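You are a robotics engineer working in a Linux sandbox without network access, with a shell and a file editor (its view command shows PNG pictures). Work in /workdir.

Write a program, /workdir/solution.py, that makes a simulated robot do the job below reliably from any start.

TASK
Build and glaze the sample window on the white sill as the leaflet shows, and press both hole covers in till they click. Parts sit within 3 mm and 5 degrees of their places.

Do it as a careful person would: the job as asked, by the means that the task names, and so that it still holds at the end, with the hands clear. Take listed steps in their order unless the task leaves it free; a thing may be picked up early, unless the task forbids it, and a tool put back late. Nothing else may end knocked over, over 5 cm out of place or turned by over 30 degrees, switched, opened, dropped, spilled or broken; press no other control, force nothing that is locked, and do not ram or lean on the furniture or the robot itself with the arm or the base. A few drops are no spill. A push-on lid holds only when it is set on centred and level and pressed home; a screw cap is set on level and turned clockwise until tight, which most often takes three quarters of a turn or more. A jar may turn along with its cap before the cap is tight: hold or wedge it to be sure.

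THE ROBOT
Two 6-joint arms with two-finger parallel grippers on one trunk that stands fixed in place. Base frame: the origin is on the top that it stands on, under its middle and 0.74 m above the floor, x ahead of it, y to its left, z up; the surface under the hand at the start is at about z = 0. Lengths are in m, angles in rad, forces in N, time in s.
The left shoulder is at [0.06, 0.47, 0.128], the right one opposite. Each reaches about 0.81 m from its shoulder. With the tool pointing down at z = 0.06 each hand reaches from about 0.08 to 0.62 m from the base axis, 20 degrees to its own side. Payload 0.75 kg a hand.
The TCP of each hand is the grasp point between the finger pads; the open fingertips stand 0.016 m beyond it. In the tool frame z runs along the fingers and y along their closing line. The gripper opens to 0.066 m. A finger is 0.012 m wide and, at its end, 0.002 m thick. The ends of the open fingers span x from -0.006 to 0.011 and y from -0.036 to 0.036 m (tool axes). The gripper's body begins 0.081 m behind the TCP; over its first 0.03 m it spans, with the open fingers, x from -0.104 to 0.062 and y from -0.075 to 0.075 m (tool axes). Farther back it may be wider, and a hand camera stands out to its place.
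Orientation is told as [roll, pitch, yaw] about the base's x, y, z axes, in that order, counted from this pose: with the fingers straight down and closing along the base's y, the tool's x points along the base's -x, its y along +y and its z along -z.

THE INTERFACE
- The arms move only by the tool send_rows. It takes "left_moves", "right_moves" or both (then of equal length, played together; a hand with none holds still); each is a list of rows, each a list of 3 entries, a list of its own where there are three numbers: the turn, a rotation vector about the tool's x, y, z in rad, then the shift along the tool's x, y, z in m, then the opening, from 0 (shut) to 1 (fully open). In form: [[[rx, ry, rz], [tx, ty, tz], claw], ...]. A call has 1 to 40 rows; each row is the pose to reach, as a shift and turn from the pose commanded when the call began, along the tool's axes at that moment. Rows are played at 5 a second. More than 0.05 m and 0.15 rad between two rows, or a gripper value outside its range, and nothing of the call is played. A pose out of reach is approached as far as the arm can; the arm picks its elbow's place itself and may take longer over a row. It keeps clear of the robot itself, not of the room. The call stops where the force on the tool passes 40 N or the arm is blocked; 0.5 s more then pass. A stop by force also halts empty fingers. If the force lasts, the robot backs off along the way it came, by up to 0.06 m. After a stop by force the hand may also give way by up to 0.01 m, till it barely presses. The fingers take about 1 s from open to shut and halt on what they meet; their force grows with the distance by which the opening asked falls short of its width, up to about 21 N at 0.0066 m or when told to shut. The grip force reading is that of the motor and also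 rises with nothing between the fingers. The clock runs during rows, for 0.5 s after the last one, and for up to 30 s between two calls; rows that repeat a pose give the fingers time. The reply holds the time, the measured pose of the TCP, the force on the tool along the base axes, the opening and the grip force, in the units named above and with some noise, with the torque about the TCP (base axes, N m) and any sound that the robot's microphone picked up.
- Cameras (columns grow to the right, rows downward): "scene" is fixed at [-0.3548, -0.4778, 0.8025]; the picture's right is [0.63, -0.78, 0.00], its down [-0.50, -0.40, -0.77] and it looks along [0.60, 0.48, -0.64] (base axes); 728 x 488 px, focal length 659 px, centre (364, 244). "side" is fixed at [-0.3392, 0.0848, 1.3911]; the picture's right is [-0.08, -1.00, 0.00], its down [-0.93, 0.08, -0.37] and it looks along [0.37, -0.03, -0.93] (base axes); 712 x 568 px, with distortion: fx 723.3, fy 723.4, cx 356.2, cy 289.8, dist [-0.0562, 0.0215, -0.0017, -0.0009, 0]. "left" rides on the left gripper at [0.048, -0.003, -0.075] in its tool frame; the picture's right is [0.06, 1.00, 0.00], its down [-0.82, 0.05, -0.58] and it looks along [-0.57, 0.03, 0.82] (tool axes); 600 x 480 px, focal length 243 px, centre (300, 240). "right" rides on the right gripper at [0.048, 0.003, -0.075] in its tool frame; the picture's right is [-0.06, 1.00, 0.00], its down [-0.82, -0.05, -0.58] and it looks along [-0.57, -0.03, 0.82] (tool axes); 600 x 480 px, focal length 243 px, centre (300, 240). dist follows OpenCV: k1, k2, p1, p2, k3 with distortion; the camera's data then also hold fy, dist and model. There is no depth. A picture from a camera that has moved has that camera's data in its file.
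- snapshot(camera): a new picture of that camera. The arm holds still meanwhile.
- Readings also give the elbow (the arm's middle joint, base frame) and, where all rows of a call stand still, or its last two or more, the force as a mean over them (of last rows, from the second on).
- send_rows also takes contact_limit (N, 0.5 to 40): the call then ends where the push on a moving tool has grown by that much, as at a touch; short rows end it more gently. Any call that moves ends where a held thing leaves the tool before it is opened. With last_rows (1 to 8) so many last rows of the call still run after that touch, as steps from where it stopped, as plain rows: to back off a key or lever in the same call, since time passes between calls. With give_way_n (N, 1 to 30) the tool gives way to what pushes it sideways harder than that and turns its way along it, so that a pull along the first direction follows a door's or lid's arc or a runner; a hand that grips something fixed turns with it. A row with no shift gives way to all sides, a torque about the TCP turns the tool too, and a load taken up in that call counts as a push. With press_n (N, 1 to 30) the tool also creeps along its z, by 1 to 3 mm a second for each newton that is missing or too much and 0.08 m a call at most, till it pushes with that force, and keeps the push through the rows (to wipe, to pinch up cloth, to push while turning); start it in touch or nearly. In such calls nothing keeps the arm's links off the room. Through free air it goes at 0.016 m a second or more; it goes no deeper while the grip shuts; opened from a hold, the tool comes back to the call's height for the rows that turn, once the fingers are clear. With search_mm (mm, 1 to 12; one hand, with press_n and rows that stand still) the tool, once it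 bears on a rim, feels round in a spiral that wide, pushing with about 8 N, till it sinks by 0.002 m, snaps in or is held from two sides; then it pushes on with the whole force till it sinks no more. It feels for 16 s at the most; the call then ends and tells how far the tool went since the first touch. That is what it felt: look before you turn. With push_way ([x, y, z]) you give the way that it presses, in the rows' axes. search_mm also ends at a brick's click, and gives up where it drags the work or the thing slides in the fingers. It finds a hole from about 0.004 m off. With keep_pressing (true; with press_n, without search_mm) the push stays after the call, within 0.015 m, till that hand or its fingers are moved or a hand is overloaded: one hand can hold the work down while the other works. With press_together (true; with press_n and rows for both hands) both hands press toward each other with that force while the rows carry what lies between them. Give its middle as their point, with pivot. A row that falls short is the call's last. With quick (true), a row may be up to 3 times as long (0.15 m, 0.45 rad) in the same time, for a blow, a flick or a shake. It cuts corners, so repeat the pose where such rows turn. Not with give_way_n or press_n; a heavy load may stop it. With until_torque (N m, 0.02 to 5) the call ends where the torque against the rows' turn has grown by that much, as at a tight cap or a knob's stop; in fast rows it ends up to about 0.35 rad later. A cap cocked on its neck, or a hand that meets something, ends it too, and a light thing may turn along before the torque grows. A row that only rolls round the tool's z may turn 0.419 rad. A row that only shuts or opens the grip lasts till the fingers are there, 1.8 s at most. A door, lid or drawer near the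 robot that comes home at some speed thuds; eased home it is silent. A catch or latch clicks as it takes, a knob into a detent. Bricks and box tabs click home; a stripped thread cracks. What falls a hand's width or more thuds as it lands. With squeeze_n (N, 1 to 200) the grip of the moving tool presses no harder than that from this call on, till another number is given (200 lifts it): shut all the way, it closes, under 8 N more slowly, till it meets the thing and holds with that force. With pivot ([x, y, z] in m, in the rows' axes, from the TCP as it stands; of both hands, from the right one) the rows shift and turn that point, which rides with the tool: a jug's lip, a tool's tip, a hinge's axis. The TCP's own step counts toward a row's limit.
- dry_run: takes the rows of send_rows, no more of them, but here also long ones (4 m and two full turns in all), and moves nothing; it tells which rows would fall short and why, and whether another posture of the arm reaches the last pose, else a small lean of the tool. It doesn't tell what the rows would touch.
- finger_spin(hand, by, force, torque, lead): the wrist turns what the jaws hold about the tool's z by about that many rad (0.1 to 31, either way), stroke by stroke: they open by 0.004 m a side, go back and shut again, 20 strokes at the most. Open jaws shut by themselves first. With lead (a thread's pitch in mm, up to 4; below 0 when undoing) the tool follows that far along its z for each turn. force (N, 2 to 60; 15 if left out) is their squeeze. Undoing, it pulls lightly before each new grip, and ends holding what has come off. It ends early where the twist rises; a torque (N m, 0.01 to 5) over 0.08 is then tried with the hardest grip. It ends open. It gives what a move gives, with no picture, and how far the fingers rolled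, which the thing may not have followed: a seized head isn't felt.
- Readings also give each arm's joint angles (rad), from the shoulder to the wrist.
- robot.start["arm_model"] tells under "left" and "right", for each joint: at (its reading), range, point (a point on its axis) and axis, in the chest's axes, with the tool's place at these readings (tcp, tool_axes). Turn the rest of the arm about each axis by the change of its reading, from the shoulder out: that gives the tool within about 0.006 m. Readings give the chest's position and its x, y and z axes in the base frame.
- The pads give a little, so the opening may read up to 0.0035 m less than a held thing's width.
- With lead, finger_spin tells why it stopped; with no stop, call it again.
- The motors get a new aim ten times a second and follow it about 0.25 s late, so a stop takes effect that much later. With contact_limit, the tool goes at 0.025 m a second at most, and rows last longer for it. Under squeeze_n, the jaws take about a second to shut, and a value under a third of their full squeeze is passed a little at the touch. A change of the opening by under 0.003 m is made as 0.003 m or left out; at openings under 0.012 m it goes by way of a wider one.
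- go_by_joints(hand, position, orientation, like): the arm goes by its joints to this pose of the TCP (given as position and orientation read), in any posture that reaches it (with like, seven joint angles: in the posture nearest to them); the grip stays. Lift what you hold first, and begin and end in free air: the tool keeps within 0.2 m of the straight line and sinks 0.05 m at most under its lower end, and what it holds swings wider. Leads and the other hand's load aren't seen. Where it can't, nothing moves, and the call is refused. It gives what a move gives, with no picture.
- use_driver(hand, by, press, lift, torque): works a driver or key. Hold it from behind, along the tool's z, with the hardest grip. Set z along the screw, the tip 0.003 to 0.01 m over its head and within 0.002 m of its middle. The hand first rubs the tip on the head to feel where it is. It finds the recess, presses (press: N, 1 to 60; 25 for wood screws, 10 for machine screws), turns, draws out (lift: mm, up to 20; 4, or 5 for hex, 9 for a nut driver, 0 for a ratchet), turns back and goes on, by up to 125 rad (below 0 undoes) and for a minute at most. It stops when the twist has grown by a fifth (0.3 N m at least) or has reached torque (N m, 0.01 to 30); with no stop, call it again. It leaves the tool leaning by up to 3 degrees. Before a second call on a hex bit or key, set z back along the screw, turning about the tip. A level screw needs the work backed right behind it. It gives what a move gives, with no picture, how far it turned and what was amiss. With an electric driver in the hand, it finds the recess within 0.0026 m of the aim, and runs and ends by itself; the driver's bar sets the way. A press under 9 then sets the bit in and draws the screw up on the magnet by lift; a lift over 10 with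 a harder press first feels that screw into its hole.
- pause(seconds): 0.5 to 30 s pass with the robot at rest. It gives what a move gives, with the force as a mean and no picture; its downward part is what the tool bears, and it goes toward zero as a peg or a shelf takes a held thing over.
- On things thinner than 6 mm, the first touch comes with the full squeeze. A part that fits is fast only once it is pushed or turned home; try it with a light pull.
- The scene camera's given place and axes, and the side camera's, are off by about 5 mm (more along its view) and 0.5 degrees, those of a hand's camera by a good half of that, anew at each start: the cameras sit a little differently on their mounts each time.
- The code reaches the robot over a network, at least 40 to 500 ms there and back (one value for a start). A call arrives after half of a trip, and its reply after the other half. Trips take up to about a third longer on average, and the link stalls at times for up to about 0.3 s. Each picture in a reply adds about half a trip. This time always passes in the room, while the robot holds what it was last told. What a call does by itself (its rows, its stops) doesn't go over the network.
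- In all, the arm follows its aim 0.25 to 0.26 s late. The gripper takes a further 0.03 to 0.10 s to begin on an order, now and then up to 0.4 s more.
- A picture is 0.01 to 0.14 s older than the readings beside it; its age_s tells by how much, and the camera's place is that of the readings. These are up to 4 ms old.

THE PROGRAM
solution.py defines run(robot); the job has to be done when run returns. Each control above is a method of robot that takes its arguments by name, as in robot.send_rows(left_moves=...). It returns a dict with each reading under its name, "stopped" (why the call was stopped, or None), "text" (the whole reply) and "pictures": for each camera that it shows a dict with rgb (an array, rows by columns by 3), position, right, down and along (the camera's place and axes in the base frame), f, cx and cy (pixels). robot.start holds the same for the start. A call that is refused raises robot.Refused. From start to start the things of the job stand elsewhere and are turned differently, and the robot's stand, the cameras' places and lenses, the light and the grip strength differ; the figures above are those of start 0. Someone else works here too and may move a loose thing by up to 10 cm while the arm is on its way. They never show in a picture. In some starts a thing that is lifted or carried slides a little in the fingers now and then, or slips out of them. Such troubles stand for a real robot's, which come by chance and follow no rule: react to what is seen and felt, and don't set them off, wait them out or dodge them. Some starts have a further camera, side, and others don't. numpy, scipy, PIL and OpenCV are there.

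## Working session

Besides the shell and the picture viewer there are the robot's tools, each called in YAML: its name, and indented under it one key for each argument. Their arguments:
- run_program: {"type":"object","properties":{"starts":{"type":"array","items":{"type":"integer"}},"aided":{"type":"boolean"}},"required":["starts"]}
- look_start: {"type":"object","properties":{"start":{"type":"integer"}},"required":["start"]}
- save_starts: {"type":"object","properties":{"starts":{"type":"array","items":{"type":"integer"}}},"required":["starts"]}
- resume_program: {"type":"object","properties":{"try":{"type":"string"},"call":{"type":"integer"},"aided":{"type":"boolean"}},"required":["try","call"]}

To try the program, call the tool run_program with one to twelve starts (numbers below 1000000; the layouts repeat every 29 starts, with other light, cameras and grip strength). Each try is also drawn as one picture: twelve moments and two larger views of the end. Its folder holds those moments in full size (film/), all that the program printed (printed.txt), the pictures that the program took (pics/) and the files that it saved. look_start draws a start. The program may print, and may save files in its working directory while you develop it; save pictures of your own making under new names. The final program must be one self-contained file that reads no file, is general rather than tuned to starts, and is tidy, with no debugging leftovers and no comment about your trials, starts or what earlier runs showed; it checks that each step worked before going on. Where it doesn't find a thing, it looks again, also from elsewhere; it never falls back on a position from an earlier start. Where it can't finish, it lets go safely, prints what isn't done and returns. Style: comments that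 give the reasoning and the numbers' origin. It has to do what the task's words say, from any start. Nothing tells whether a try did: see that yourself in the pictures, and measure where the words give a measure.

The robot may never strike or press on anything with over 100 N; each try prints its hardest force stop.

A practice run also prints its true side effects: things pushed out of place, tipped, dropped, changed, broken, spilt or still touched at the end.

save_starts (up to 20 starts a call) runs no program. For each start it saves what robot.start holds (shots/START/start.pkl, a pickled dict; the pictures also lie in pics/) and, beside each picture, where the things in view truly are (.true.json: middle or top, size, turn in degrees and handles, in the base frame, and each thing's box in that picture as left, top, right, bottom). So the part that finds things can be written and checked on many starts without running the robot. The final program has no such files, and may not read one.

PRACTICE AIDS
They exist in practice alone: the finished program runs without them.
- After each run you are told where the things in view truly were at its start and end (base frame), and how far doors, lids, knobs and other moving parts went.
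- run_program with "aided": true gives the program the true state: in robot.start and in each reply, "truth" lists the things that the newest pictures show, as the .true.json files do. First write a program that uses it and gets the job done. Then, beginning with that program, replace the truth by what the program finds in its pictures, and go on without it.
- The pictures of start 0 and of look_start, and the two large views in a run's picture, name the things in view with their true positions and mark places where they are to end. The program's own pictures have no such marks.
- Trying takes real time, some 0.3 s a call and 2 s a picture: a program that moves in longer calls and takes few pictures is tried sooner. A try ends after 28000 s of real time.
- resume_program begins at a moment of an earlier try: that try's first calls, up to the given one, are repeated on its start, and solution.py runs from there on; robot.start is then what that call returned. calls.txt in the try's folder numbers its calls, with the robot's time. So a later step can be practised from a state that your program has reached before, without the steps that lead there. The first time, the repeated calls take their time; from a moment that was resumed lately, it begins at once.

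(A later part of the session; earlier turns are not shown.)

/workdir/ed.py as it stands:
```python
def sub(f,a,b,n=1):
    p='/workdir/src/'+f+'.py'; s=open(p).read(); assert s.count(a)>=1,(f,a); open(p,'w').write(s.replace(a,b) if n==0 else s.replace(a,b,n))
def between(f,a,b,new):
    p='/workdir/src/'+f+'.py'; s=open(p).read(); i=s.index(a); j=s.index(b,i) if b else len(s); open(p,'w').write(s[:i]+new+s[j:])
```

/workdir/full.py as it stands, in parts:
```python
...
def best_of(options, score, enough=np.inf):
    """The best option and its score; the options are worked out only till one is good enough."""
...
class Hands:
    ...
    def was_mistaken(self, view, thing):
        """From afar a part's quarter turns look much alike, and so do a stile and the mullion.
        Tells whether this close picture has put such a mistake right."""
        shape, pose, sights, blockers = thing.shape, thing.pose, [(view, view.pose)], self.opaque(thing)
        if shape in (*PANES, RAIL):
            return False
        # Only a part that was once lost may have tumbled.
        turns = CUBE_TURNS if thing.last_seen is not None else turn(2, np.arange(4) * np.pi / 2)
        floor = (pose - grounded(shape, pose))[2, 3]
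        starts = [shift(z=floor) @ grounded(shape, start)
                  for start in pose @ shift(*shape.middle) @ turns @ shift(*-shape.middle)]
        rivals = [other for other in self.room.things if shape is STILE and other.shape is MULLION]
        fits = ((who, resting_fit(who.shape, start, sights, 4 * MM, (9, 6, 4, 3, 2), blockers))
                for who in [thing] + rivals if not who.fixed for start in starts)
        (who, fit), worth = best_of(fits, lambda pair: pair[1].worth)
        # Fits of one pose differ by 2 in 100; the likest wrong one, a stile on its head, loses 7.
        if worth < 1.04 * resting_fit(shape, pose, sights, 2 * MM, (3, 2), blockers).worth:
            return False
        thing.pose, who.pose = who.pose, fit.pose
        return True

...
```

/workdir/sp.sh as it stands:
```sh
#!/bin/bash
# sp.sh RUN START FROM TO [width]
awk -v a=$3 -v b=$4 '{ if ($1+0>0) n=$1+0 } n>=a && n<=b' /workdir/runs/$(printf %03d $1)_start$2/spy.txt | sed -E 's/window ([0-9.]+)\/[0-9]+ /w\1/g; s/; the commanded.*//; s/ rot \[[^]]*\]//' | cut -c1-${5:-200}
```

View /workdir/v/a.png

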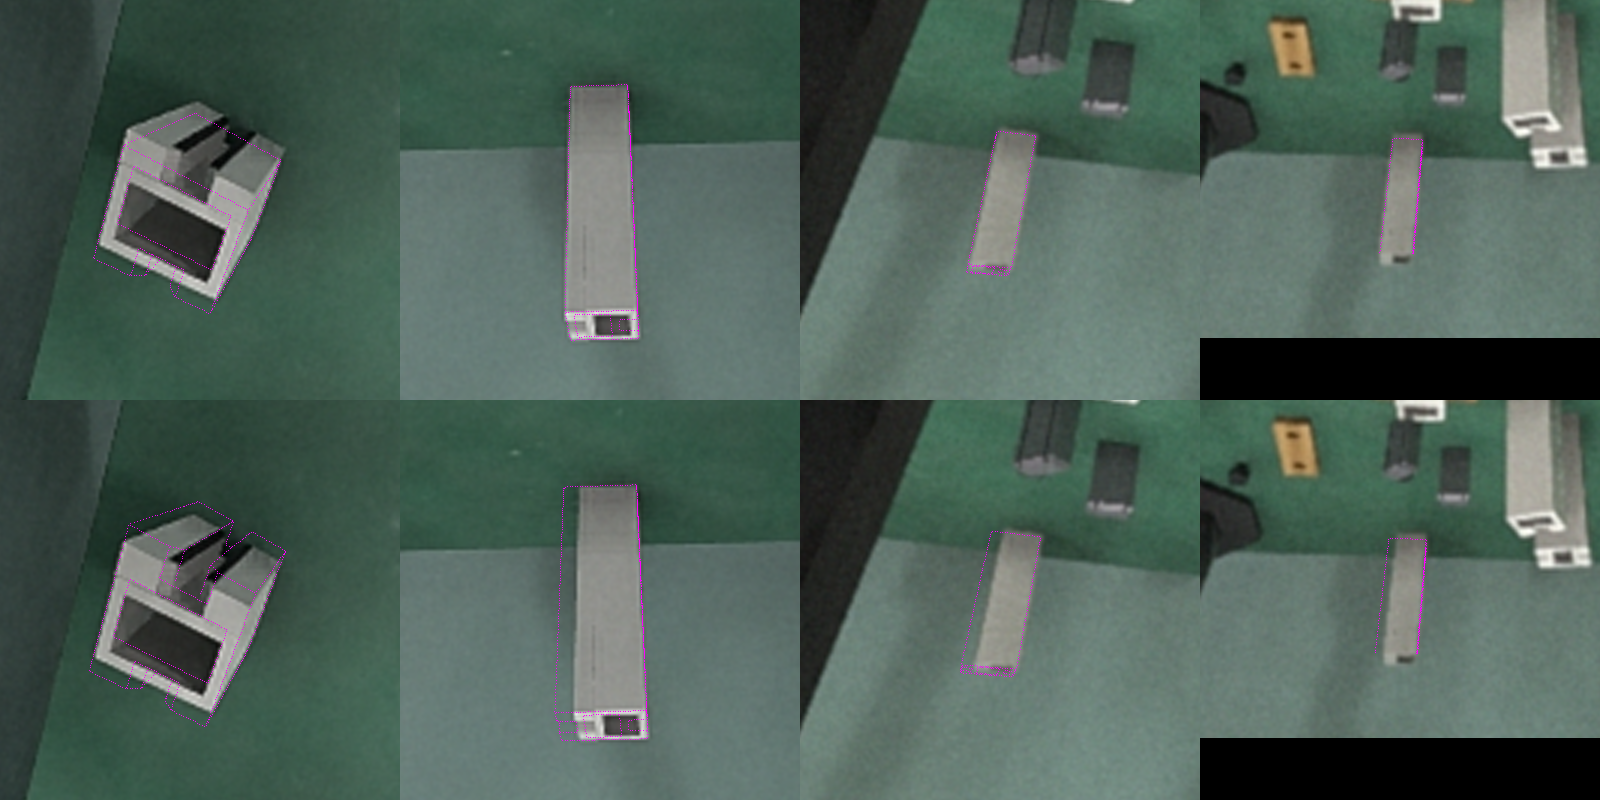

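```bash
cd /workdir; export OMP_NUM_THREADS=1; python - <<'E'
from ed import *
sub('90_hands',"""        (who, fit), worth = best_of(fits, lambda pair: pair[1].worth)
""","""        # The mullion's shape earns at most 0.8 of a stile's on a stile, and on the mullion no less
        # than that one even where the second groove hardly shows against something white.
        (who, fit), worth = best_of(fits, lambda pair: pair[1].worth * (1 if pair[0] is thing else 1.15))
""")
E
./sp.sh 37 14 0 2000 230 | awk '/PLAN left hole cover/{f=1} f' | head -150
```

```text
478 PLAN left hole cover left from [440. -16.   8.] tilt 22/23 w 21 pad [0.0 0.0 14.0] cost 2.1 direct (3s, t=665)
  479 r to [ 342. -455.  292.]  
  480 l to [448.   5.  75.]  
  481 _loose hole c 0.99/20 [0.2 0.3 -0.0 0.0 -0.0 0.0] 
  482 l dz -31.2 miss [-0.9 0.8 1.6] Fz 4  
  483 l dz -14.5 miss [-0.6 -0.5 0.1] Fz 1  
  484 l dz -9.4 miss [0.5 1.4 -0.3] Fz 4  
  485 _loose hole c 0.99/39 [0.2 -0.1 -0.6 -0.0 0.0 0.7] 
  487 grip 0.0 -> 19.5 moved [-0.1 -0.4 0.4] 
  488 l dz 15.0 miss [-0.6 -0.9 1.4] Fz -6  
  489 l to [341. 187. 217.]  
  490 held w0.95[0.2 0.0 -0.6] hole c 0.94/22 [-0.0 -0.1 1.2 0.0 0.1 -0.0] slid [-0.5 1.1 0.1] AT [-1.8 -0.9 33.0 -0.2 0.0 0.0] TRUE [-3 -1 35] t0
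  491 l dz -14.0 miss [0.1 0.2 -1.0] Fz 4  
  492 held w0.97[0.3 0.2 -0.1] hole c 0.98/24 [-0.0 -0.1 0.4 -0.0 0.0 0.0] slid [-0.2 0.4 0.0] AT [0.0 0.1 17.0 0.1 -0.1 -0.4] TRUE [-1  1 20] t0
  493 l dz -8.0 miss [0.6 0.8 0.4] Fz 5  
  494 l stir miss [0.1 -0.6 0.5] Fz 2  
  495 held w0.96[0.2 0.1 -0.4] hole c 0.99/24 [-0.0 -0.1 0.1 -0.0 -0.0 -0.0] slid [-0.0 0.0 -0.0] AT [0.1 -0.6 0.3 0.1 0.1 0.1] TRUE [-2  0  3] t0
  496 l dz -2.3 miss [0.3 -0.8 0.7] Fz 2  
  497 held w0.97[0.4 -0.1 -0.3] hole c 0.99/24 [-0.0 -0.1 0.0 -0.0 -0.0 0.0] slid [-0.0 0.0 -0.0] AT [0.1 -0.6 -1.5 -0.0 -0.1 -0.0] TRUE [-1  0  1] t0
  499 grip 32.5 -> 32.5 moved [-0.5 0.2 0.7] 
  500 l dz 41.7 miss [-0.5 -0.4 -0.4] Fz -4  
  501 seated w0.87[0.5 0.3 0.5] hole c 0.92/31 [-0.1 -0.2 -3.2 0.0 0.0 -0.0] 
  503 grip 0.0 -> 0.0 moved [0.2 -0.3 0.1] 
  505 l dz -16.7 miss [-0.3 -0.4 1.1] Fz 4  
  506 l dz -12.1 miss [0.4 -1.0 0.2] Fz 5  
  507 l dz -9.2 miss [0.3 -0.4 3.6] Fz 6  
  508 l dz -6.6 miss [0.7 -0.8 5.5] Fz 17 heard=snap 
  509 l dz 34.5 miss [0.3 1.4 -0.4] Fz -6  
  truth [0.341, 0.198, 0.168] yaw -165.0 tilt 0 [0.16, 0.176]
523 PLAN right hole cover right from [ 256. -402.    8.] tilt 0/0 w 21 pad [0.0 0.0 14.0] cost 0.5 direct (2s, t=712)
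  524 l to [342. 449. 290.]  
  525 r to [ 260. -394.   72.]  
  526 _loose hole c 0.73/23 [-0.0 -0.5 0.1 -0.0 -0.0 -0.2] 
  527 r dz -24.0 miss [0.3 1.7 0.2] Fz 4  
  528 r dz -14.2 miss [-0.3 0.0 -0.1] Fz 4  
  529 r dz -9.9 miss [-1.1 -0.1 -0.2] Fz 5  
  530 _loose hole c 0.60/26 [-1.5 0.2 -0.9 0.0 -0.0 -1.3] 
  532 grip 0.0 -> 19.5 moved [-1.1 0.8 -0.7] 
  533 r dz 15.0 miss [-1.2 -0.1 -0.1] Fz -8  
  534 r to [ 252. -399.  104.]  
534 LET FALL right hole cover [ 252. -399.  104.]
  537 grip 0.0 -> 0.0 moved [-0.7 -0.8 0.2] 
537 TROUBLE let fall
  538 r to [ 247. -400.  186.]  
  540 r to [ 274. -399.  187.]  
  542 r to [ 259. -408.  189.]  
543 search 3 views 2s: hole co [ 131 -372    8] up-1.0
543 fallen 0s same
  truth [0.133, -0.371, 0.008] yaw -145.0 tilt 180 [0.0, 0.016]
585 PLAN right hole cover right from [ 131. -372.    8.] tilt -22/-22 w 21 pad [0.0 0.0 5.0] cost 13.9 [ 210. -120.] (7s, t=740)
  586 r to [ 152. -351.   63.]  
  587 _loose hole c 0.27/8 [-1.4 -2.3 0.0 -0.0 -0.0 -0.7] 
587 TROUBLE the hole cover is not where it was
  truth [0.133, -0.371, 0.008] yaw -145.0 tilt 180 [0.0, 0.016]
  588 r to [ 166. -314.  173.]  
  590 r to [ 165. -322.  180.]  
  592 r to [ 174. -323.  176.]  
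593 search 3 views 5s: hole co [ 132 -373    8] up-1.0
593 fallen 0s same
  truth [0.133, -0.371, 0.008] yaw -145.0 tilt 180 [0.0, 0.016]
638 PLAN right hole cover right from [ 132. -373.    8.] tilt -15/-15 w 21 pad [0.0 0.0 5.0] cost 15.5 [210.  90.] (11s, t=768)
  639 r to [ 141. -355.   65.]  
  640 _loose hole c 0.66/19 [0.8 -0.3 0.3 -0.0 0.0 0.1] 
  641 r dz -21.5 miss [0.2 -0.8 0.0] Fz 5  
  642 r dz -13.6 miss [0.4 0.3 0.1] Fz 5  
  643 r dz -9.7 miss [0.0 -1.2 0.4] Fz 4  
  644 _loose hole c 0.72/30 [0.3 0.4 -0.7 0.0 -0.0 -0.5] 
  646 grip 0.0 -> 19.2 moved [-0.7 -0.8 0.2] 
  647 r dz 15.0 miss [-0.4 1.1 -0.0] Fz -7  
  648 r to [206.  89.  59.]  
  649 held hole c 0.64/18 [0.3 -0.1 0.1 0.0 0.1 0.0] slid [0.3 0.2 0.1]
  650 r dz -19.9 miss [3.3 0.2 -0.3] Fz 4  
  651 r dz -9.7 miss [1.3 -1.0 -0.3] Fz 3  
  652 r dz -8.7 miss [1.0 -1.2 -0.3] Fz 4  
  654 grip 34.5 -> 34.5 moved [-0.0 0.1 0.1] 
  655 r dz 43.4 miss [0.3 -0.3 0.4] Fz -6  
  656 _loose hole c 0.22/5 [-0.7 0.2 -0.0 -0.0 0.0 -0.1] 
656 TROUBLE the hole cover is not where it was
  truth [0.207, 0.092, 0.008] yaw -1.0 tilt 180 [0.0, 0.016]
  657 r to [ 339. -449.  290.]  
  658 l to [215. 100. 190.]  
  660 l to [201.  93. 193.]  
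  662 l to [215.  84. 193.]  
663 search 3 views 3s: hole co [211  90   8] up-1.0
663 fallen 1s same
  truth [0.207, 0.092, 0.008] yaw -1.0 tilt 180 [0.0, 0.016]
663 PLAN right hole cover left from [211.  90.   8.] tilt -45/-45 w 21 pad [0.0 0.0 5.0] cost 16.5 [113. 184.] (3s, t=813)
  665 l to [220. 131.  56.]  
  666 _loose hole c 0.83/18 [0.4 -6.5 0.2 -0.0 -0.0 -0.1] 
  667 l dz -22.5 miss [-1.6 -1.6 -0.4] Fz 3  
  668 l dz -9.5 miss [2.1 0.6 -0.2] Fz 3  
  669 l dz -6.9 miss [-1.0 -0.5 -0.3] Fz 4  
  670 _loose hole c 0.54/23 [-1.9 -0.4 -0.0 -0.0 0.0 -0.0] 
  672 grip 0.0 -> 19.5 moved [0.5 -0.5 0.4] 
  673 l dz 15.0 miss [-0.2 0.4 -1.3] Fz -7  
  674 l to [116. 186.  56.]  
  675 held hole c 0.53/14 [0.1 -0.0 0.6 -0.0 0.1 0.0] slid [0.5 0.4 0.1]
  676 l dz -18.1 miss [1.4 1.1 0.8] Fz 5  
  677 l dz -10.8 miss [1.1 1.0 -0.0] Fz 4  
  678 l dz -9.0 miss [-0.0 0.4 0.5] Fz 5  
  680 grip 34.5 -> 34.5 moved [-0.4 -0.1 -0.4] 
  681 l dz 31.9 miss [-0.8 -0.8 -0.3] Fz -7  
  682 _loose hole c 0.81/18 [2.6 5.1 -0.3 0.0 0.0 1.6] 
682 PLAN right hole cover left from [123. 185.  10.] tilt -23/-68 w 21 pad [0.0 0.0 14.0] cost 8.2 direct (1s, t=843)
  683 l to [150. 165.  66.]  
  684 _loose hole c 0.61/29 [4.5 0.5 -0.5 0.0 0.0 -1.5] 
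  685 l dz -25.9 miss [-0.5 -0.4 0.3] Fz 4  
  686 l dz -13.2 miss [-0.3 0.3 0.1] Fz 3  
  687 l dz -9.4 miss [1.6 -0.6 0.6] Fz 5  
  688 _loose hole c 0.59/37 [-1.0 -0.1 -0.6 0.0 0.0 -0.2] 
  690 grip 0.0 -> 19.5 moved [-0.1 -0.0 -0.2] 
  691 l dz 15.0 miss [0.0 0.3 -0.6] Fz -7  
  692 l to [ 334. -159.  217.]  
  693 held w0.90[1.5 -0.2 -0.7] hole c 0.60/25 [-0.4 -0.0 -0.5 -0.0 0.1 0.0] slid [-0.6 0.2 0.1] AT [-1.2 -2.0 36.0 0.4 1.0 -0.1] TRUE [ 0 -1 36] t1
693 INTRUSION 0.6
  694 l dz -17.0 miss [0.4 1.2 2.1] Fz -1  
  695 held w0.90[0.6 0.6 -0.6] hole c 0.61/26 [-0.3 0.0 0.0 0.0 0.1 0.0] slid [-0.1 0.3 0.1] AT [1.6 0.3 21.0 0.2 0.1 0.3] TRUE [ 1  2 21] t1
  696 l dz -12.0 miss [1.1 0.5 1.9] Fz 4  
  697 l stir miss [0.3 0.7 6.5] Fz 3  
  698 held w0.79[0.9 -0.1 -0.7] hole c 0.53/17 [-0.1 0.0 0.4 -0.0 0.4 0.0] slid [0.3 0.3 0.4] AT [0.0 1.4 5.7 -0.5 0.0 0.1] TRUE [0 2 6] t1
698 RETRY right hole cover [-0.0 1.4 5.7 -0.5 0.0 0.1]
  699 l dz 20.3 miss [0.3 1.7 1.2] Fz -6  
  700 held w0.91[1.1 0.2 -0.8] hole c 0.64/26 [-0.3 -0.0 -0.4 0.0 0.1 0.0] slid [-0.5 0.1 0.1] AT [0.4 2.6 27.7 -0.5 -0.7 0.1] TRUE [ 0  4 28] t2
700 INTRUSION 0.6
  701 l dz -8.7 miss [0.0 -0.1 -1.0] Fz -1  
  702 held w0.82[0.7 0.2 -0.7] hole c 0.68/27 [-0.2 0.0 -0.0 0.0 0.0 0.0] slid [-0.1 0.2 0.0] AT [0.6 -0.2 17.9 -0.0 0.0 -0.3] TRUE [ 0  1 18] t1
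  703 l dz -8.9 miss [0.8 0.8 0.0] Fz 4  
  704 l stir miss [-0.2 -0.8 6.5] Fz 1  
  705 held w0.78[0.9 -0.0 -0.6] hole c 0.62/19 [-0.1 -0.0 0.1 -0.0 0.5 0.0] slid [0.1 0.2 0.5] AT [-0.4 -0.5 5.8 -0.2 0.3 0.1] TRUE [-1  1  6] t2
705 RETRY right hole cover [-0.5 -0.5 5.8 -0.2 0.3 0.1]
  706 l dz 20.2 miss [-0.3 0.1 -1.4] Fz -6  
  707 held w0.88[0.7 0.7 -0.8] hole c 0.71/28 [-0.3 0.0 -0.1 0.0 0.4 0.0] slid [-0.2 0.2 0.4] AT [-0.3 -1.1 24.9 0.1 0.4 0.1] TRUE [-1  1 25] t2
707 INTRUSION 0.5
  708 l dz -5.9 miss [-1.4 -0.9 0.3] Fz 4  
  709 held w0.82[0.6 0.4 -0.3] hole c 0.68/27 [-0.2 -0.0 0.0 0.0 0.2 0.0] slid [-0.0 0.2 0.2] AT [0.1 -1.5 18.8 -0.1 0.3 -0.4] TRUE [-1  1 19] t2
  710 l dz -9.8 miss [-0.5 -0.3 -0.3] Fz 4  
  711 l stir miss [0.6 0.1 0.9] Fz 0  
  712 held w0.70[0.1 0.8 -0.4] hole c 0.62/12 [0.0 -0.0 0.8 0.0 0.2 0.0] slid [0.8 0.3 0.2] AT [2.4 -1.1 -0.4 0.3 -0.2 0.0] TRUE [1 1 1] t2
  713 l dz -1.6 miss [1.2 -0.2 1.8] Fz -2  
  714 held w0.67[0.1 1.0 -0.7] hole c 0.66/13 [0.0 -0.0 0.1 0.0 0.3 0.0] slid [0.1 -0.0 0.3] AT [2.3 -1.0 0.0 0.1 -0.0 -0.0] TRUE [1 1 1] t3
  716 grip 32.5 -> 32.5 moved [-0.3 0.1 -0.1] 
  717 l dz 15.3 miss [-0.4 1.2 1.7] Fz -2  
  718 seated w0.83[-0.2 0.8 -0.9] hole c 0.64/21 [0.3 0.1 -0.1 -0.1 -0.2 -0.0] 
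  720 grip 0.0 -> 0.0 moved [-0.2 0.3 -0.2] 
  722 l dz 4.0 miss [2.0 0.8 0.7] Fz 0  
  723 l dz -11.7 miss [1.4 -0.2 -0.6] Fz 5  
  724 l dz -8.4 miss [2.1 -1.2 7.4] Fz 8  
  725 l dz -10.4 miss [-0.3 -2.7 10.1] Fz 8  
  726 l dz -13.1 miss [-0.2 -2.6 13.0] Fz 10  
  727 l dz -16.0 miss [-0.2 -2.6 15.8] Fz 9  
```

```bash
cd /workdir; cat src/40_arm.py src/50_room.py
```

```text
# ---------------------------------------------------------------------------
# The arms
# ---------------------------------------------------------------------------

FULL_GAP = 0.066
# The hand cameras' nominal places in the tool frame, as the start pictures give them.
MOUNTS = {'left': from_twist([0.0476, -0.0028, -0.0755, -0.4901, -0.4616, 1.4592]),
          'right': from_twist([0.0476, 0.0028, -0.0755, -0.4691, -0.4981, 1.5740])}


class Link:
    """The robot, with its newest readings."""

    def __init__(self, robot):
        self.robot, self.readings = robot, robot.start
        self.clicks = 0     # how many have been heard so far

    def call(self, name, **arguments):
        try:
            reply = getattr(self.robot, name)(**arguments)
        except self.robot.Refused as refusal:
            raise Trouble(f'{name} was refused: {refusal}') from refusal
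        if 'left_position' in reply:
            self.readings = reply
        self.clicks += bool(re.search('snap|click', str(reply.get('heard'))))
        return reply


class Arm:
    """One arm. Poses and joints are true ones unless they are called read or aim: the true
    joints are the read ones plus offsets, which calibration finds."""

    def __init__(self, link, side):
        self.link, self.side = link, side
        start = link.robot.start
        self.shoulder = np.add(start['chest position'], start['arm_model'][side]['point'][1]).round(3)
        self.offsets = np.zeros(6)
        self.mount = MOUNTS[side]
        # A picture's camera place differs from the tool's reading by a fixed shift.
        seen = given_pose(start['pictures'][side]) @ inverse(MOUNTS[side])
        self.camera_bias = shift(*(self.read_pose() - seen)[:3, 3])
        self.start_afresh()
        self.opening = FULL_GAP
        self.holding = None

    def start_afresh(self):
        """At the start and after a stop, the robot aims at where the hand is read."""
        self.aim = self.read_joints()
        self.lag = np.zeros(6)      # by how much the joints would rest behind the aim without friction
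        self.doubt = 10.0           # the variance of lag, in units of one move's scatter

    def reading(self, name):
        return self.link.readings[f'{self.side}_{name}']

    @property
    def gap(self):
        return self.reading('finger_gap')

    def read_pose(self):
        pose = shift(*self.reading('position'))
        pose[:3, :3] = Rotation.from_euler('xyz', self.reading('orientation')).as_matrix()
        return pose @ TOOL_DOWN

    def read_joints(self):
        q = solve_joints(self.shoulder, self.read_pose())
        if np.isnan(q).any():       # fully stretched: the coarser joint readings will do
            q = np.array(self.reading('joint angles'))[[0, 1, 3, 4, 5, 6]]
            q = q * ([-1, 1, 1, -1, 1, -1] if self.side == 'left' else 1)
        return q

    def joints_for_camera(self, camera):
        q = solve_joints(self.shoulder, self.camera_bias @ camera @ inverse(MOUNTS[self.side]))
        return self.read_joints() if np.isnan(q).any() else q

    def joints(self):
        return self.read_joints() + self.offsets

    def pose(self):
        return forward(self.shoulder, self.joints())

    def solve(self, tool):
        return solve_joints(self.shoulder, tool)

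    def look(self):
        return View(self.link.call('snapshot', camera=self.side)['pictures'][self.side], self)

    def dead_band(self):
        """How far each joint's aim must lead it before friction lets it move (rad), measured with
        small steps in free air. The shoulder's friction grows with its load, so with the reach."""
        reach = norm((apply(self.pose(), [0, 0, -HAND_LENGTH]) - self.shoulder)[:2])
        return np.array([2.6, max(30 * reach, 6.0), 7.0, 3.0, 3.6, 2.7]) * 1e-3

    def rows(self, aims):
        poses = inverse(forward(self.shoulder, self.aim)) @ forward(self.shoulder, aims)
        claw = float(np.clip(self.opening / FULL_GAP, 0, 1))
        return [[twist[3:].tolist(), twist[:3].tolist(), claw] for twist in to_twist(poses)]

    def play(self, aims, free=True, **options):
        """Send rows of aimed joints; tells why the robot stopped, if it did.

        A move that ends free of touch tells the lag. Each move also scatters by about 0.6 mm,
        which must not be chased, so the lag is averaged over the moves in one posture."""
        for first in range(0, len(aims), 40):
            part = np.array(aims[first:first + 40])
            expected = before = self.read_joints()
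            reply = self.link.call('send_rows', **{f'{self.side}_moves': self.rows(part)}, **options)
            if reply['stopped'] or 'out of reach' in reply['text']:
                self.start_afresh()
                return reply['stopped'] or 'out of reach'
            self.aim, band = part[-1], self.dead_band()
            for rest in part - self.lag:
                expected = np.clip(expected, rest - band, rest + band)
            self.doubt += 0.2 + (norm(expected - before) / 0.15) ** 2
            if free:
                self.lag = self.lag + (expected - self.read_joints()) * self.doubt / (self.doubt + 1)
                self.doubt /= self.doubt + 1
        return None

    def allowed(self, goal):
        """Whether the robot, which keeps its own distance from its body, would go down to this pose."""
        over = self.solve(shift(z=np.array([0.2, 0.1, 0])) @ goal) - self.offsets
        if np.isnan(over).any():
            return False
        aims = np.vstack([np.linspace(self.aim, over[0], 14)[1:], over[1:]])
        reply = self.link.call('dry_run', **{f'{self.side}_moves': self.rows(aims)})
        short = re.search(r'fall short: row ([\d, ]+)', reply['text'])
        return not short or str(len(aims)) not in re.findall(r'\d+', short.group(1))

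    def follow(self, path, speed=0.03):
        """Move through these joints with at most speed metres a row, easing in and out."""
        path = np.vstack([self.aim, np.asarray(path) - self.offsets + self.lag])
        fine = np.vstack([np.linspace(a, b, 8, endpoint=False) for a, b in zip(path, path[1:])] + [path[-1]])
        poses = forward(self.shoulder, fine)
        steps = to_twist(inverse(poses[:-1]) @ poses[1:])
        # A row may turn 0.15 rad; 0.12 leaves room for the bends between the fine steps.
        rows = np.maximum.reduce([norm(steps[:, :3]) / speed, norm(steps[:, 3:]) / 0.12,
                                  np.abs(np.diff(fine, axis=0)).max(1) / 0.12]) + 1e-6
        along = np.r_[0, np.cumsum(rows)]
        for count in range(1, 400):
            pace = np.minimum(np.minimum(np.arange(1, count + 1), np.arange(count, 0, -1)) / 2.5, 1)
            if pace.sum() >= along[-1]:
                break
        marks = np.cumsum(pace) / pace.sum() * along[-1]
        return self.play(np.stack([np.interp(marks, along, fine[:, j]) for j in range(6)], 1))

    def grip(self, opening):
        """Take the strain off the joints, so that the hand stays put, then move the fingers."""
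        self.play([self.read_joints() + self.lag], free=False)
        self.opening = float(np.clip(opening, 0, FULL_GAP))
        self.play([self.aim], free=False)

    def glide(self, goal, pace=0.012, **options):
        """Straight to goal from where the hand has got to, with each joint's lag and dead band
        made up for."""
        pose, q = self.pose(), self.joints()
        twist = to_twist(inverse(pose) @ goal)
        count = int(max(norm(twist[:3]) / pace, norm(twist[3:]) / 0.06)) + 1
        steps = self.solve(pose @ from_twist(np.linspace(0, twist, count + 1)[1:])) - q
        if np.isnan(steps).any() or np.abs(np.diff(steps, axis=0, prepend=0)).max() > 0.4:
            return 'out of reach'
        push = self.dead_band() * np.clip(steps / 0.002, -1, 1)
        return self.play(self.read_joints() + self.lag + steps + push, **options)

    def stir(self, goal, radius):
        """Sink slowly onto goal while circling. Joints that keep moving don't stick, so a chamfer
        can guide what is held under a light push."""
        share = np.arange(1, 41) / 40
        circle = radius * ramp(share, 1, 0.8) * np.exp(2j * np.pi * 6 * share)
        height = (self.pose() - goal)[2, 3] * ramp(share, 0.8, 0)
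        steps = self.solve(shift(circle.real, circle.imag, height) @ goal) - self.joints()
        if np.isnan(steps).any() or np.abs(steps).max() > 0.4:
            return 'out of reach'
        push = self.dead_band() * np.clip(np.diff(steps, axis=0, prepend=0) / 0.0008, -1, 1)
        return self.play(self.read_joints() + self.lag + steps + push, free=False)


# ---------------------------------------------------------------------------
# What stands where, and how the hands get past it
# ---------------------------------------------------------------------------

# Boxes round the hand in the tool frame, from its outline as the other hand's camera sees it.
# For a finger, y counts outward from its pad.
FINGER_BOXES = np.array([box(-3, 9.5, 0, 2.5, 12, 16.5), box(-6, 11, 0, 4.5, 6, 12), box(-9, 13, 0, 8, 0, 6),
                         box(-13, 15, 0, 13, -12, 0), box(-19, 19, 1, 19, -25, -12),
                         box(-29, 28, 3, 27, -73, -25)]) * MM
# The fingers' slide, the lump on its back, the camera and the wrist, each with 3 mm to spare.
BODY_BOXES = np.array([box(-33, 28, 0, 78, -108, -73), box(-110, -33, 0, 26, -142, -92),
                       box(28, 65, 0, 13, -97, -70), box(-45, 42, 0, 45, -230, -108)]) * MM
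TRAVEL_FLOOR = 0.125        # over the tallest loose part, which someone may have moved unseen
WIDE_BERTH = 0.018          # three times what a fast hand strays from its path
SLANTS = [np.zeros(2)] + [drift * np.array([np.cos(a), np.sin(a)])
                          for drift in (0.3, 0.7) for a in np.arange(8) * np.pi / 4]
SIGHT = np.array([-0.21, 0, 0.978])     # from the camera, the middle of what the fingers leave free


def densely(vias, step):
    """Joint angles along the way through vias, at most step apart."""
    return np.vstack([np.linspace(a, b, int(np.abs(b - a).max() / step) + 2) for a, b in zip(vias, vias[1:])])


def hand_boxes(gap):
    """The half of the hand at y > 0; the other half mirrors it."""
    return np.vstack([FINGER_BOXES + np.array([0, gap / 2, 0])[:, None], BODY_BOXES])


def box_corners(boxes):
    return np.array([corner for b in boxes for corner in itertools.product(*b)])


def box_distance(points, boxes):
    """For stacks of points (.. x n x 3): the least distance to the boxes, below 0 inside."""
    least = np.full(points.shape[:-2], np.inf)
    if points.shape[-2]:
        for bounds in boxes:
            out = np.abs(points - bounds.mean(1)) - (bounds[:, 1] - bounds[:, 0]) / 2
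            least = np.minimum(least, (norm(np.maximum(out, 0)) + np.minimum(out.max(-1), 0)).min(-1))
    return least


def near_points(points, centres, radius):
    """Those points that lie within the box round the centres, widened by radius."""
    centres = centres.reshape(-1, 3)
    return points[((points > centres.min(0) - radius) & (points < centres.max(0) + radius)).all(1)]


def hand_clearance(tools, gap, points):
    """For a stack of tool poses: how far the hand is from the points."""
    out = np.empty(len(tools))
    for first in range(0, len(tools), 8):
        some = tools[first:first + 8]
        local = apply(inverse(some), near_points(points, apply(some, [-0.015, 0, -0.11]), 0.17))
        local[..., 1] = np.abs(local[..., 1])
        out[first:first + 8] = box_distance(local, hand_boxes(gap))
    return out


def hand_corners(tools, gap):
    corners = box_corners(hand_boxes(gap))
    return apply(tools, np.vstack([corners, corners * [1, -1, 1]]))


def hand_height(tools, gap):
    return hand_corners(tools, gap)[..., 2].min(-1)


def part_clearance(shape, poses, points):
    """For a stack of a part's poses: how far it is from the points."""
    points = near_points(points, apply(poses, shape.corners), 0.04)
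    return box_distance(apply(inverse(poses), points), shape.bulk)


class Thing:
    """A shape at a pose (None while it is not known)."""

    def __init__(self, shape, pose=None, fixed=False):
        self.shape, self.pose, self.fixed = shape, pose, fixed
        self.in_hand = None     # its pose in the tool's frame, while it is held
        self.grasp = None       # the planned tool pose in its own frame
        self.clearness = 0.0    # the share of its edges that the last close pictures showed
        self.last_seen = None   # where to look for it, once it is lost
        self.failed = []        # the arms and tool poses with which taking it went wrong

    def middle(self):
        return apply(self.pose, self.shape.middle)

    def lose(self):
        if self.pose is not None:
            self.last_seen, self.pose = self.middle(), None


class Room:
    def __init__(self, robot):
        self.link = Link(robot)
        self.arms = [Arm(self.link, 'left'), Arm(self.link, 'right')]
        self.things = [Thing(STAND, np.eye(4), fixed=True)]

    def other(self, arm):
        return self.arms[arm is self.arms[0]]

    def blockers(self, *but):
        return [(t.shape, t.pose) for t in self.things
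                if t.pose is not None and t.in_hand is None and t not in but]

    def obstacles(self, *but):
        return np.vstack([apply(pose, shape.skin) for shape, pose in self.blockers(*but)])

    def is_free(self, shape, pose):
        """Whether a part could be there without sticking in something known."""
        middles = [apply(at, other.middle) for other, at in self.blockers()]
        return part_clearance(shape, pose[None], np.vstack([self.obstacles(), middles]))[0] > -4 * MM

    def intrusion(self, tool, gap):
        """How deep the hand's corners would stick in something known."""
        corners = hand_corners(tool, gap)
        return -min(box_distance(apply(inverse(pose), corners), shape.bulk) for shape, pose in self.blockers())

    def hand(self, arm):
        """A hand as something that blocks the view."""
        half = hand_boxes(arm.gap)
        boxes = np.vstack([half, np.sort(half * np.array([1, -1, 1])[:, None])]) / MM
        return Shape('hand', [], boxes, [], boxes, spacing=1), arm.pose()

    def arm_points(self, arm):
        """Points on an arm's hand, on what it holds and on its forearm."""
        elbow, _, tool = arm_frames(arm.shoulder, arm.joints())
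        half = np.vstack([box_skin(b, 0.025) for b in hand_boxes(arm.gap)])
        forearm = box_skin(np.array(box(-40, 40, -40, 40, -40, 300)) * MM, 0.03)
        points = [apply(tool, half), apply(tool, half * [1, -1, 1]),
                  apply(elbow @ turn(1, arm.joints()[2]), forearm)]
        if arm.holding:
            points.append(apply(tool @ arm.holding.in_hand, arm.holding.shape.skin))
        return np.vstack(points)

    def lowest(self, arm, tools):
        """The height of the lowest corner of the hand and of what it holds."""
        height = hand_height(tools, arm.opening)
        if arm.holding:
            held = apply(tools @ arm.holding.in_hand, arm.holding.shape.corners)
            height = np.minimum(height, held[..., 2].min(-1))
        return height

    def from_walls(self, elbows, tools):
        """Walls stand behind the table and to its right, well beyond the outermost thing on it."""
        places = np.array([pose[:2, 3] for _, pose in self.blockers()])
        back, right = max(0.72, places[:, 0].max() + 0.13), min(-0.61, places[:, 1].min() - 0.13)
        # The upper arm's top swings out backward when the hand is drawn in.
        corners = np.concatenate([hand_corners(tools, FULL_GAP), apply(elbows, [[-0.065, 0, 0]])], -2)
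        return np.minimum(back - corners[..., 0].max(-1), corners[..., 1].min(-1) - right)

    def clearance(self, arm, joints, points, gap=None):
        """For a stack of joint angles: the least room round the hand, its load and the forearm.
        With a gap, for the bare hand opened that far, and leaving the table aside."""
        elbows, wrists, tools = arm_frames(arm.shoulder, joints)
        if gap is None:
            room = np.minimum(hand_clearance(tools, max(arm.gap, arm.opening), points), self.lowest(arm, tools))
        else:
            room = hand_clearance(tools, gap, points)
        room = np.minimum(room, self.from_walls(elbows, tools))
        tall = points[points[:, 2] > min(wrists[:, 2, 3].min(), elbows[:, 2, 3].min()) - 0.07][::3]
        tall = tall[norm(tall[:, :2] - arm.shoulder[:2]) > 0.21]     # not the arm's own foot
        forearm = np.array([box(-35, 35, -35, 35, -300, 0)]) * MM
        room = np.minimum(room, box_distance(apply(inverse(wrists), tall), forearm))
        if arm.holding and gap is None:
            room = np.minimum(room, part_clearance(arm.holding.shape, tools @ arm.holding.in_hand, points))
        return room

    def leeway(self, arm, vias, points):
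        """The least room along a way, apart from where it only widens from a tight end."""
        path = densely(vias, 0.04)
        gone = np.r_[0, np.cumsum(np.abs(np.diff(path, axis=0)).max(1))]
        room = self.clearance(arm, path, points)
        widening = np.minimum(room[0] + 0.04 * gone, room[-1] + 0.04 * (gone[-1] - gone)) - 0.004
        return room[room < widening].min(initial=1.0)

    def rise(self, arm, q, floor, slant):
        """Joints that take the hand up, and aside by slant for each metre up, till nothing of it
        is under floor. Where the arm is too short for that, it draws in toward its shoulder."""
        tool, path = forward(arm.shoulder, q), [q]
        climb_by = floor - self.lowest(arm, tool)
        for up in np.linspace(0, climb_by, int(max(climb_by, 0) / 0.025 + 1.9))[1:]:
            raised = shift(*slant * up, up) @ tool
            wrist = apply(raised, [0, 0, -HAND_LENGTH]) - arm.shoulder
            spare = np.sqrt(max(0.588 ** 2 - wrist[2] ** 2, 0.01)) / norm(wrist[:2])
            q = arm.solve(shift(*(wrist[:2] * min(spare - 1, 0))) @ raised)
            if not np.isnan(q).any():
                path.append(np.clip(q, JOINT_LOW, JOINT_HIGH))
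        return path

    def way_up(self, arm, q, floor, points):
        """The steepest way up to floor that is clear."""
        ways = (self.rise(arm, q, floor, slant) for slant in SLANTS)
        return best_of(ways, lambda way: self.leeway(arm, way + way[::-1], points), WIDE_BERTH)[0]

    def routes(self, arm, start, goal, points):
        """Ways from start to goal, the shorter ones first."""
        ends = forward(arm.shoulder, np.array([start, goal]))
        if norm(ends[0, :2, 3] - ends[1, :2, 3]) < 0.09 or self.lowest(arm, ends).min() > TRAVEL_FLOOR:
            yield [start, goal]
        climbs = []
        for floor in TRAVEL_FLOOR + np.array([0.005, 0.04, 0.075, 0.11, 0.16]):
            climbs.append((self.way_up(arm, start, floor, points), self.way_up(arm, goal, floor, points)[::-1]))
            yield climbs[-1][0] + climbs[-1][1]
        for (up, down), share in itertools.product(climbs, (None, 0, 1)):
            # By way of a posture 0.35 m out and high over everything; the tool rolls before,
            # on or after that stretch.
            a, b = up[-1].copy(), down[0].copy()
            a[1:5] = b[1:5] = [-0.15, 1.35, 0, 1.94]
            if share is not None:
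                a[5] = b[5] = a[5] * share + b[5] * (1 - share)
            yield up + [a, b] + down

    def route(self, arm, goal):
        """The first route that keeps a wide berth, else the widest; None if all are too tight."""
        if np.isnan(goal).any():
            return None
        points = np.vstack([self.obstacles(), self.arm_points(self.other(arm))])
        vias, room = best_of(self.routes(arm, arm.joints(), goal, points),
                             lambda way: self.leeway(arm, way, points), WIDE_BERTH)
        return vias if room > 4 * MM else None

    def travel(self, arm, goal, route=None):
        """Take the hand to these joint angles."""
        route = route or self.route(arm, goal)
        if route is None:
            raise Trouble(f'no free way for the {arm.side} hand')
        stopped = arm.follow(route[1:])
        if stopped and re.search('force|blocked', stopped):
            # The way it came is the only one known to be free.
            path = densely(route, 0.03)
            at = norm(path - arm.joints()).argmin()
            arm.follow(path[max(at - 8, 0):at + 1][::-1])
        if stopped and (stopped != 'out of reach' or np.abs(arm.joints() - goal).max() > 0.05):
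            raise Trouble(stopped)

    def park(self, arm):
        """Out of the other arm's way, high over its own side of the table."""
        side = np.sign(arm.shoulder[1])
        goal = arm.solve(shift(0.34, side * 0.45, 0.29) @ TOOL_DOWN)
        if np.abs(arm.joints() - goal)[:3].max() > 0.1:
            self.travel(arm, goal)

    def viewpoints(self, arm, target, distance, attitudes, cost, blockers, points):
        """Joint angles from which the camera sees target, with the tool in one of the
        attitudes, the cheapest first. points are what the arm has to keep off."""
        tools = attitudes.copy()
        tools[:, :3, 3] = target - tools[:, :3, :3] @ (arm.mount[:3, 3] + distance * SIGHT)
        joints = arm.solve(tools)
        cost = (cost + 2 * np.maximum(0.7 - joints[:, 2], 0) + 2 * np.maximum(-0.4 - joints[:, 1], 0)
                + 0.05 * np.abs(joints - arm.joints()).sum(1))
        for i in sorted(np.flatnonzero(in_range(joints)), key=lambda k: cost[k]):
            eye = apply(tools[i], arm.mount[:3, 3])
            if (not blocked(target[None], eye, blockers)[0]
                    and self.clearance(arm, joints[i:i + 1], points)[0] > 0.022):
                yield joints[i]

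    def go_to_any(self, arm, goals):
        """Tells whether the hand got to one of the first few of these joint angles."""
        for q in itertools.islice(goals, 4):
            route = self.route(arm, q)
            if route:
                try:
                    self.travel(arm, q, route)
                    return True
                except Trouble as trouble:
                    print(f'The {arm.side} hand did not get to its viewpoint: {trouble}')
                    return False
        return False

    def look_at(self, arm, target, distance, floor=0.0, yaw=None, pitch=0.0, but=()):
        """A picture of target from above, or None if the hand can't get there. The hand leans
        away from its shoulder, or toward it, as far as it must to reach."""
        target = np.asarray(target, float)
        out = (target - arm.shoulder)[:2] / norm((target - arm.shoulder)[:2])
        yaws, leans = grid(np.arange(-180, 180, 15) * DEG, np.arange(-30, 61, 10) * DEG)
        attitudes = (from_twist(np.outer(leans, [0, 0, 0, out[1], -out[0], 0]))
                     @ turn(2, yaws) @ turn(1, pitch) @ TOOL_DOWN)
        cost = 1.5 * np.abs(leans) + (0 if yaw is None else np.abs((yaws - yaw + np.pi) % (2 * np.pi) - np.pi))
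        points = np.vstack([self.obstacles(), self.arm_points(self.other(arm))])
        goals = self.viewpoints(arm, target, distance, attitudes, cost, self.blockers(*but), points)
        high = (q for q in goals if self.lowest(arm, forward(arm.shoulder, q)) > floor)
        return arm.look() if self.go_to_any(arm, high) else None

    def watch(self, worker, target, part, tools):
        """Put the other hand's camera where it sees target from a long part's side, as squarely
        as it can, and clear of the worker, whose tool is to take these poses."""
        arm = self.other(worker)
        aside, side, leans, rolls = grid(np.arange(-60, 61, 15) * DEG, np.array([-90, 90]) * DEG,
                                         np.array([40, 55, 70]) * DEG, np.arange(0, 360, 30) * DEG)
        attitudes = turn(2, yaw_of(part) + side + aside) @ turn(1, -leans) @ turn(2, rolls) @ TOOL_DOWN
        cost = 1.5 * aside ** 2 + 0.5 * (70 * DEG - leans) + 0.3 * np.abs(np.sin(rolls))
        busy = self.arm_points(worker)
        points = np.vstack([self.obstacles(), busy, *apply(tools @ inverse(worker.pose()), busy)])
        return any(self.go_to_any(arm, self.viewpoints(arm, target, distance, attitudes, cost,
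                                                       [self.hand(worker)], points))
                   for distance in (0.22, 0.28))
```

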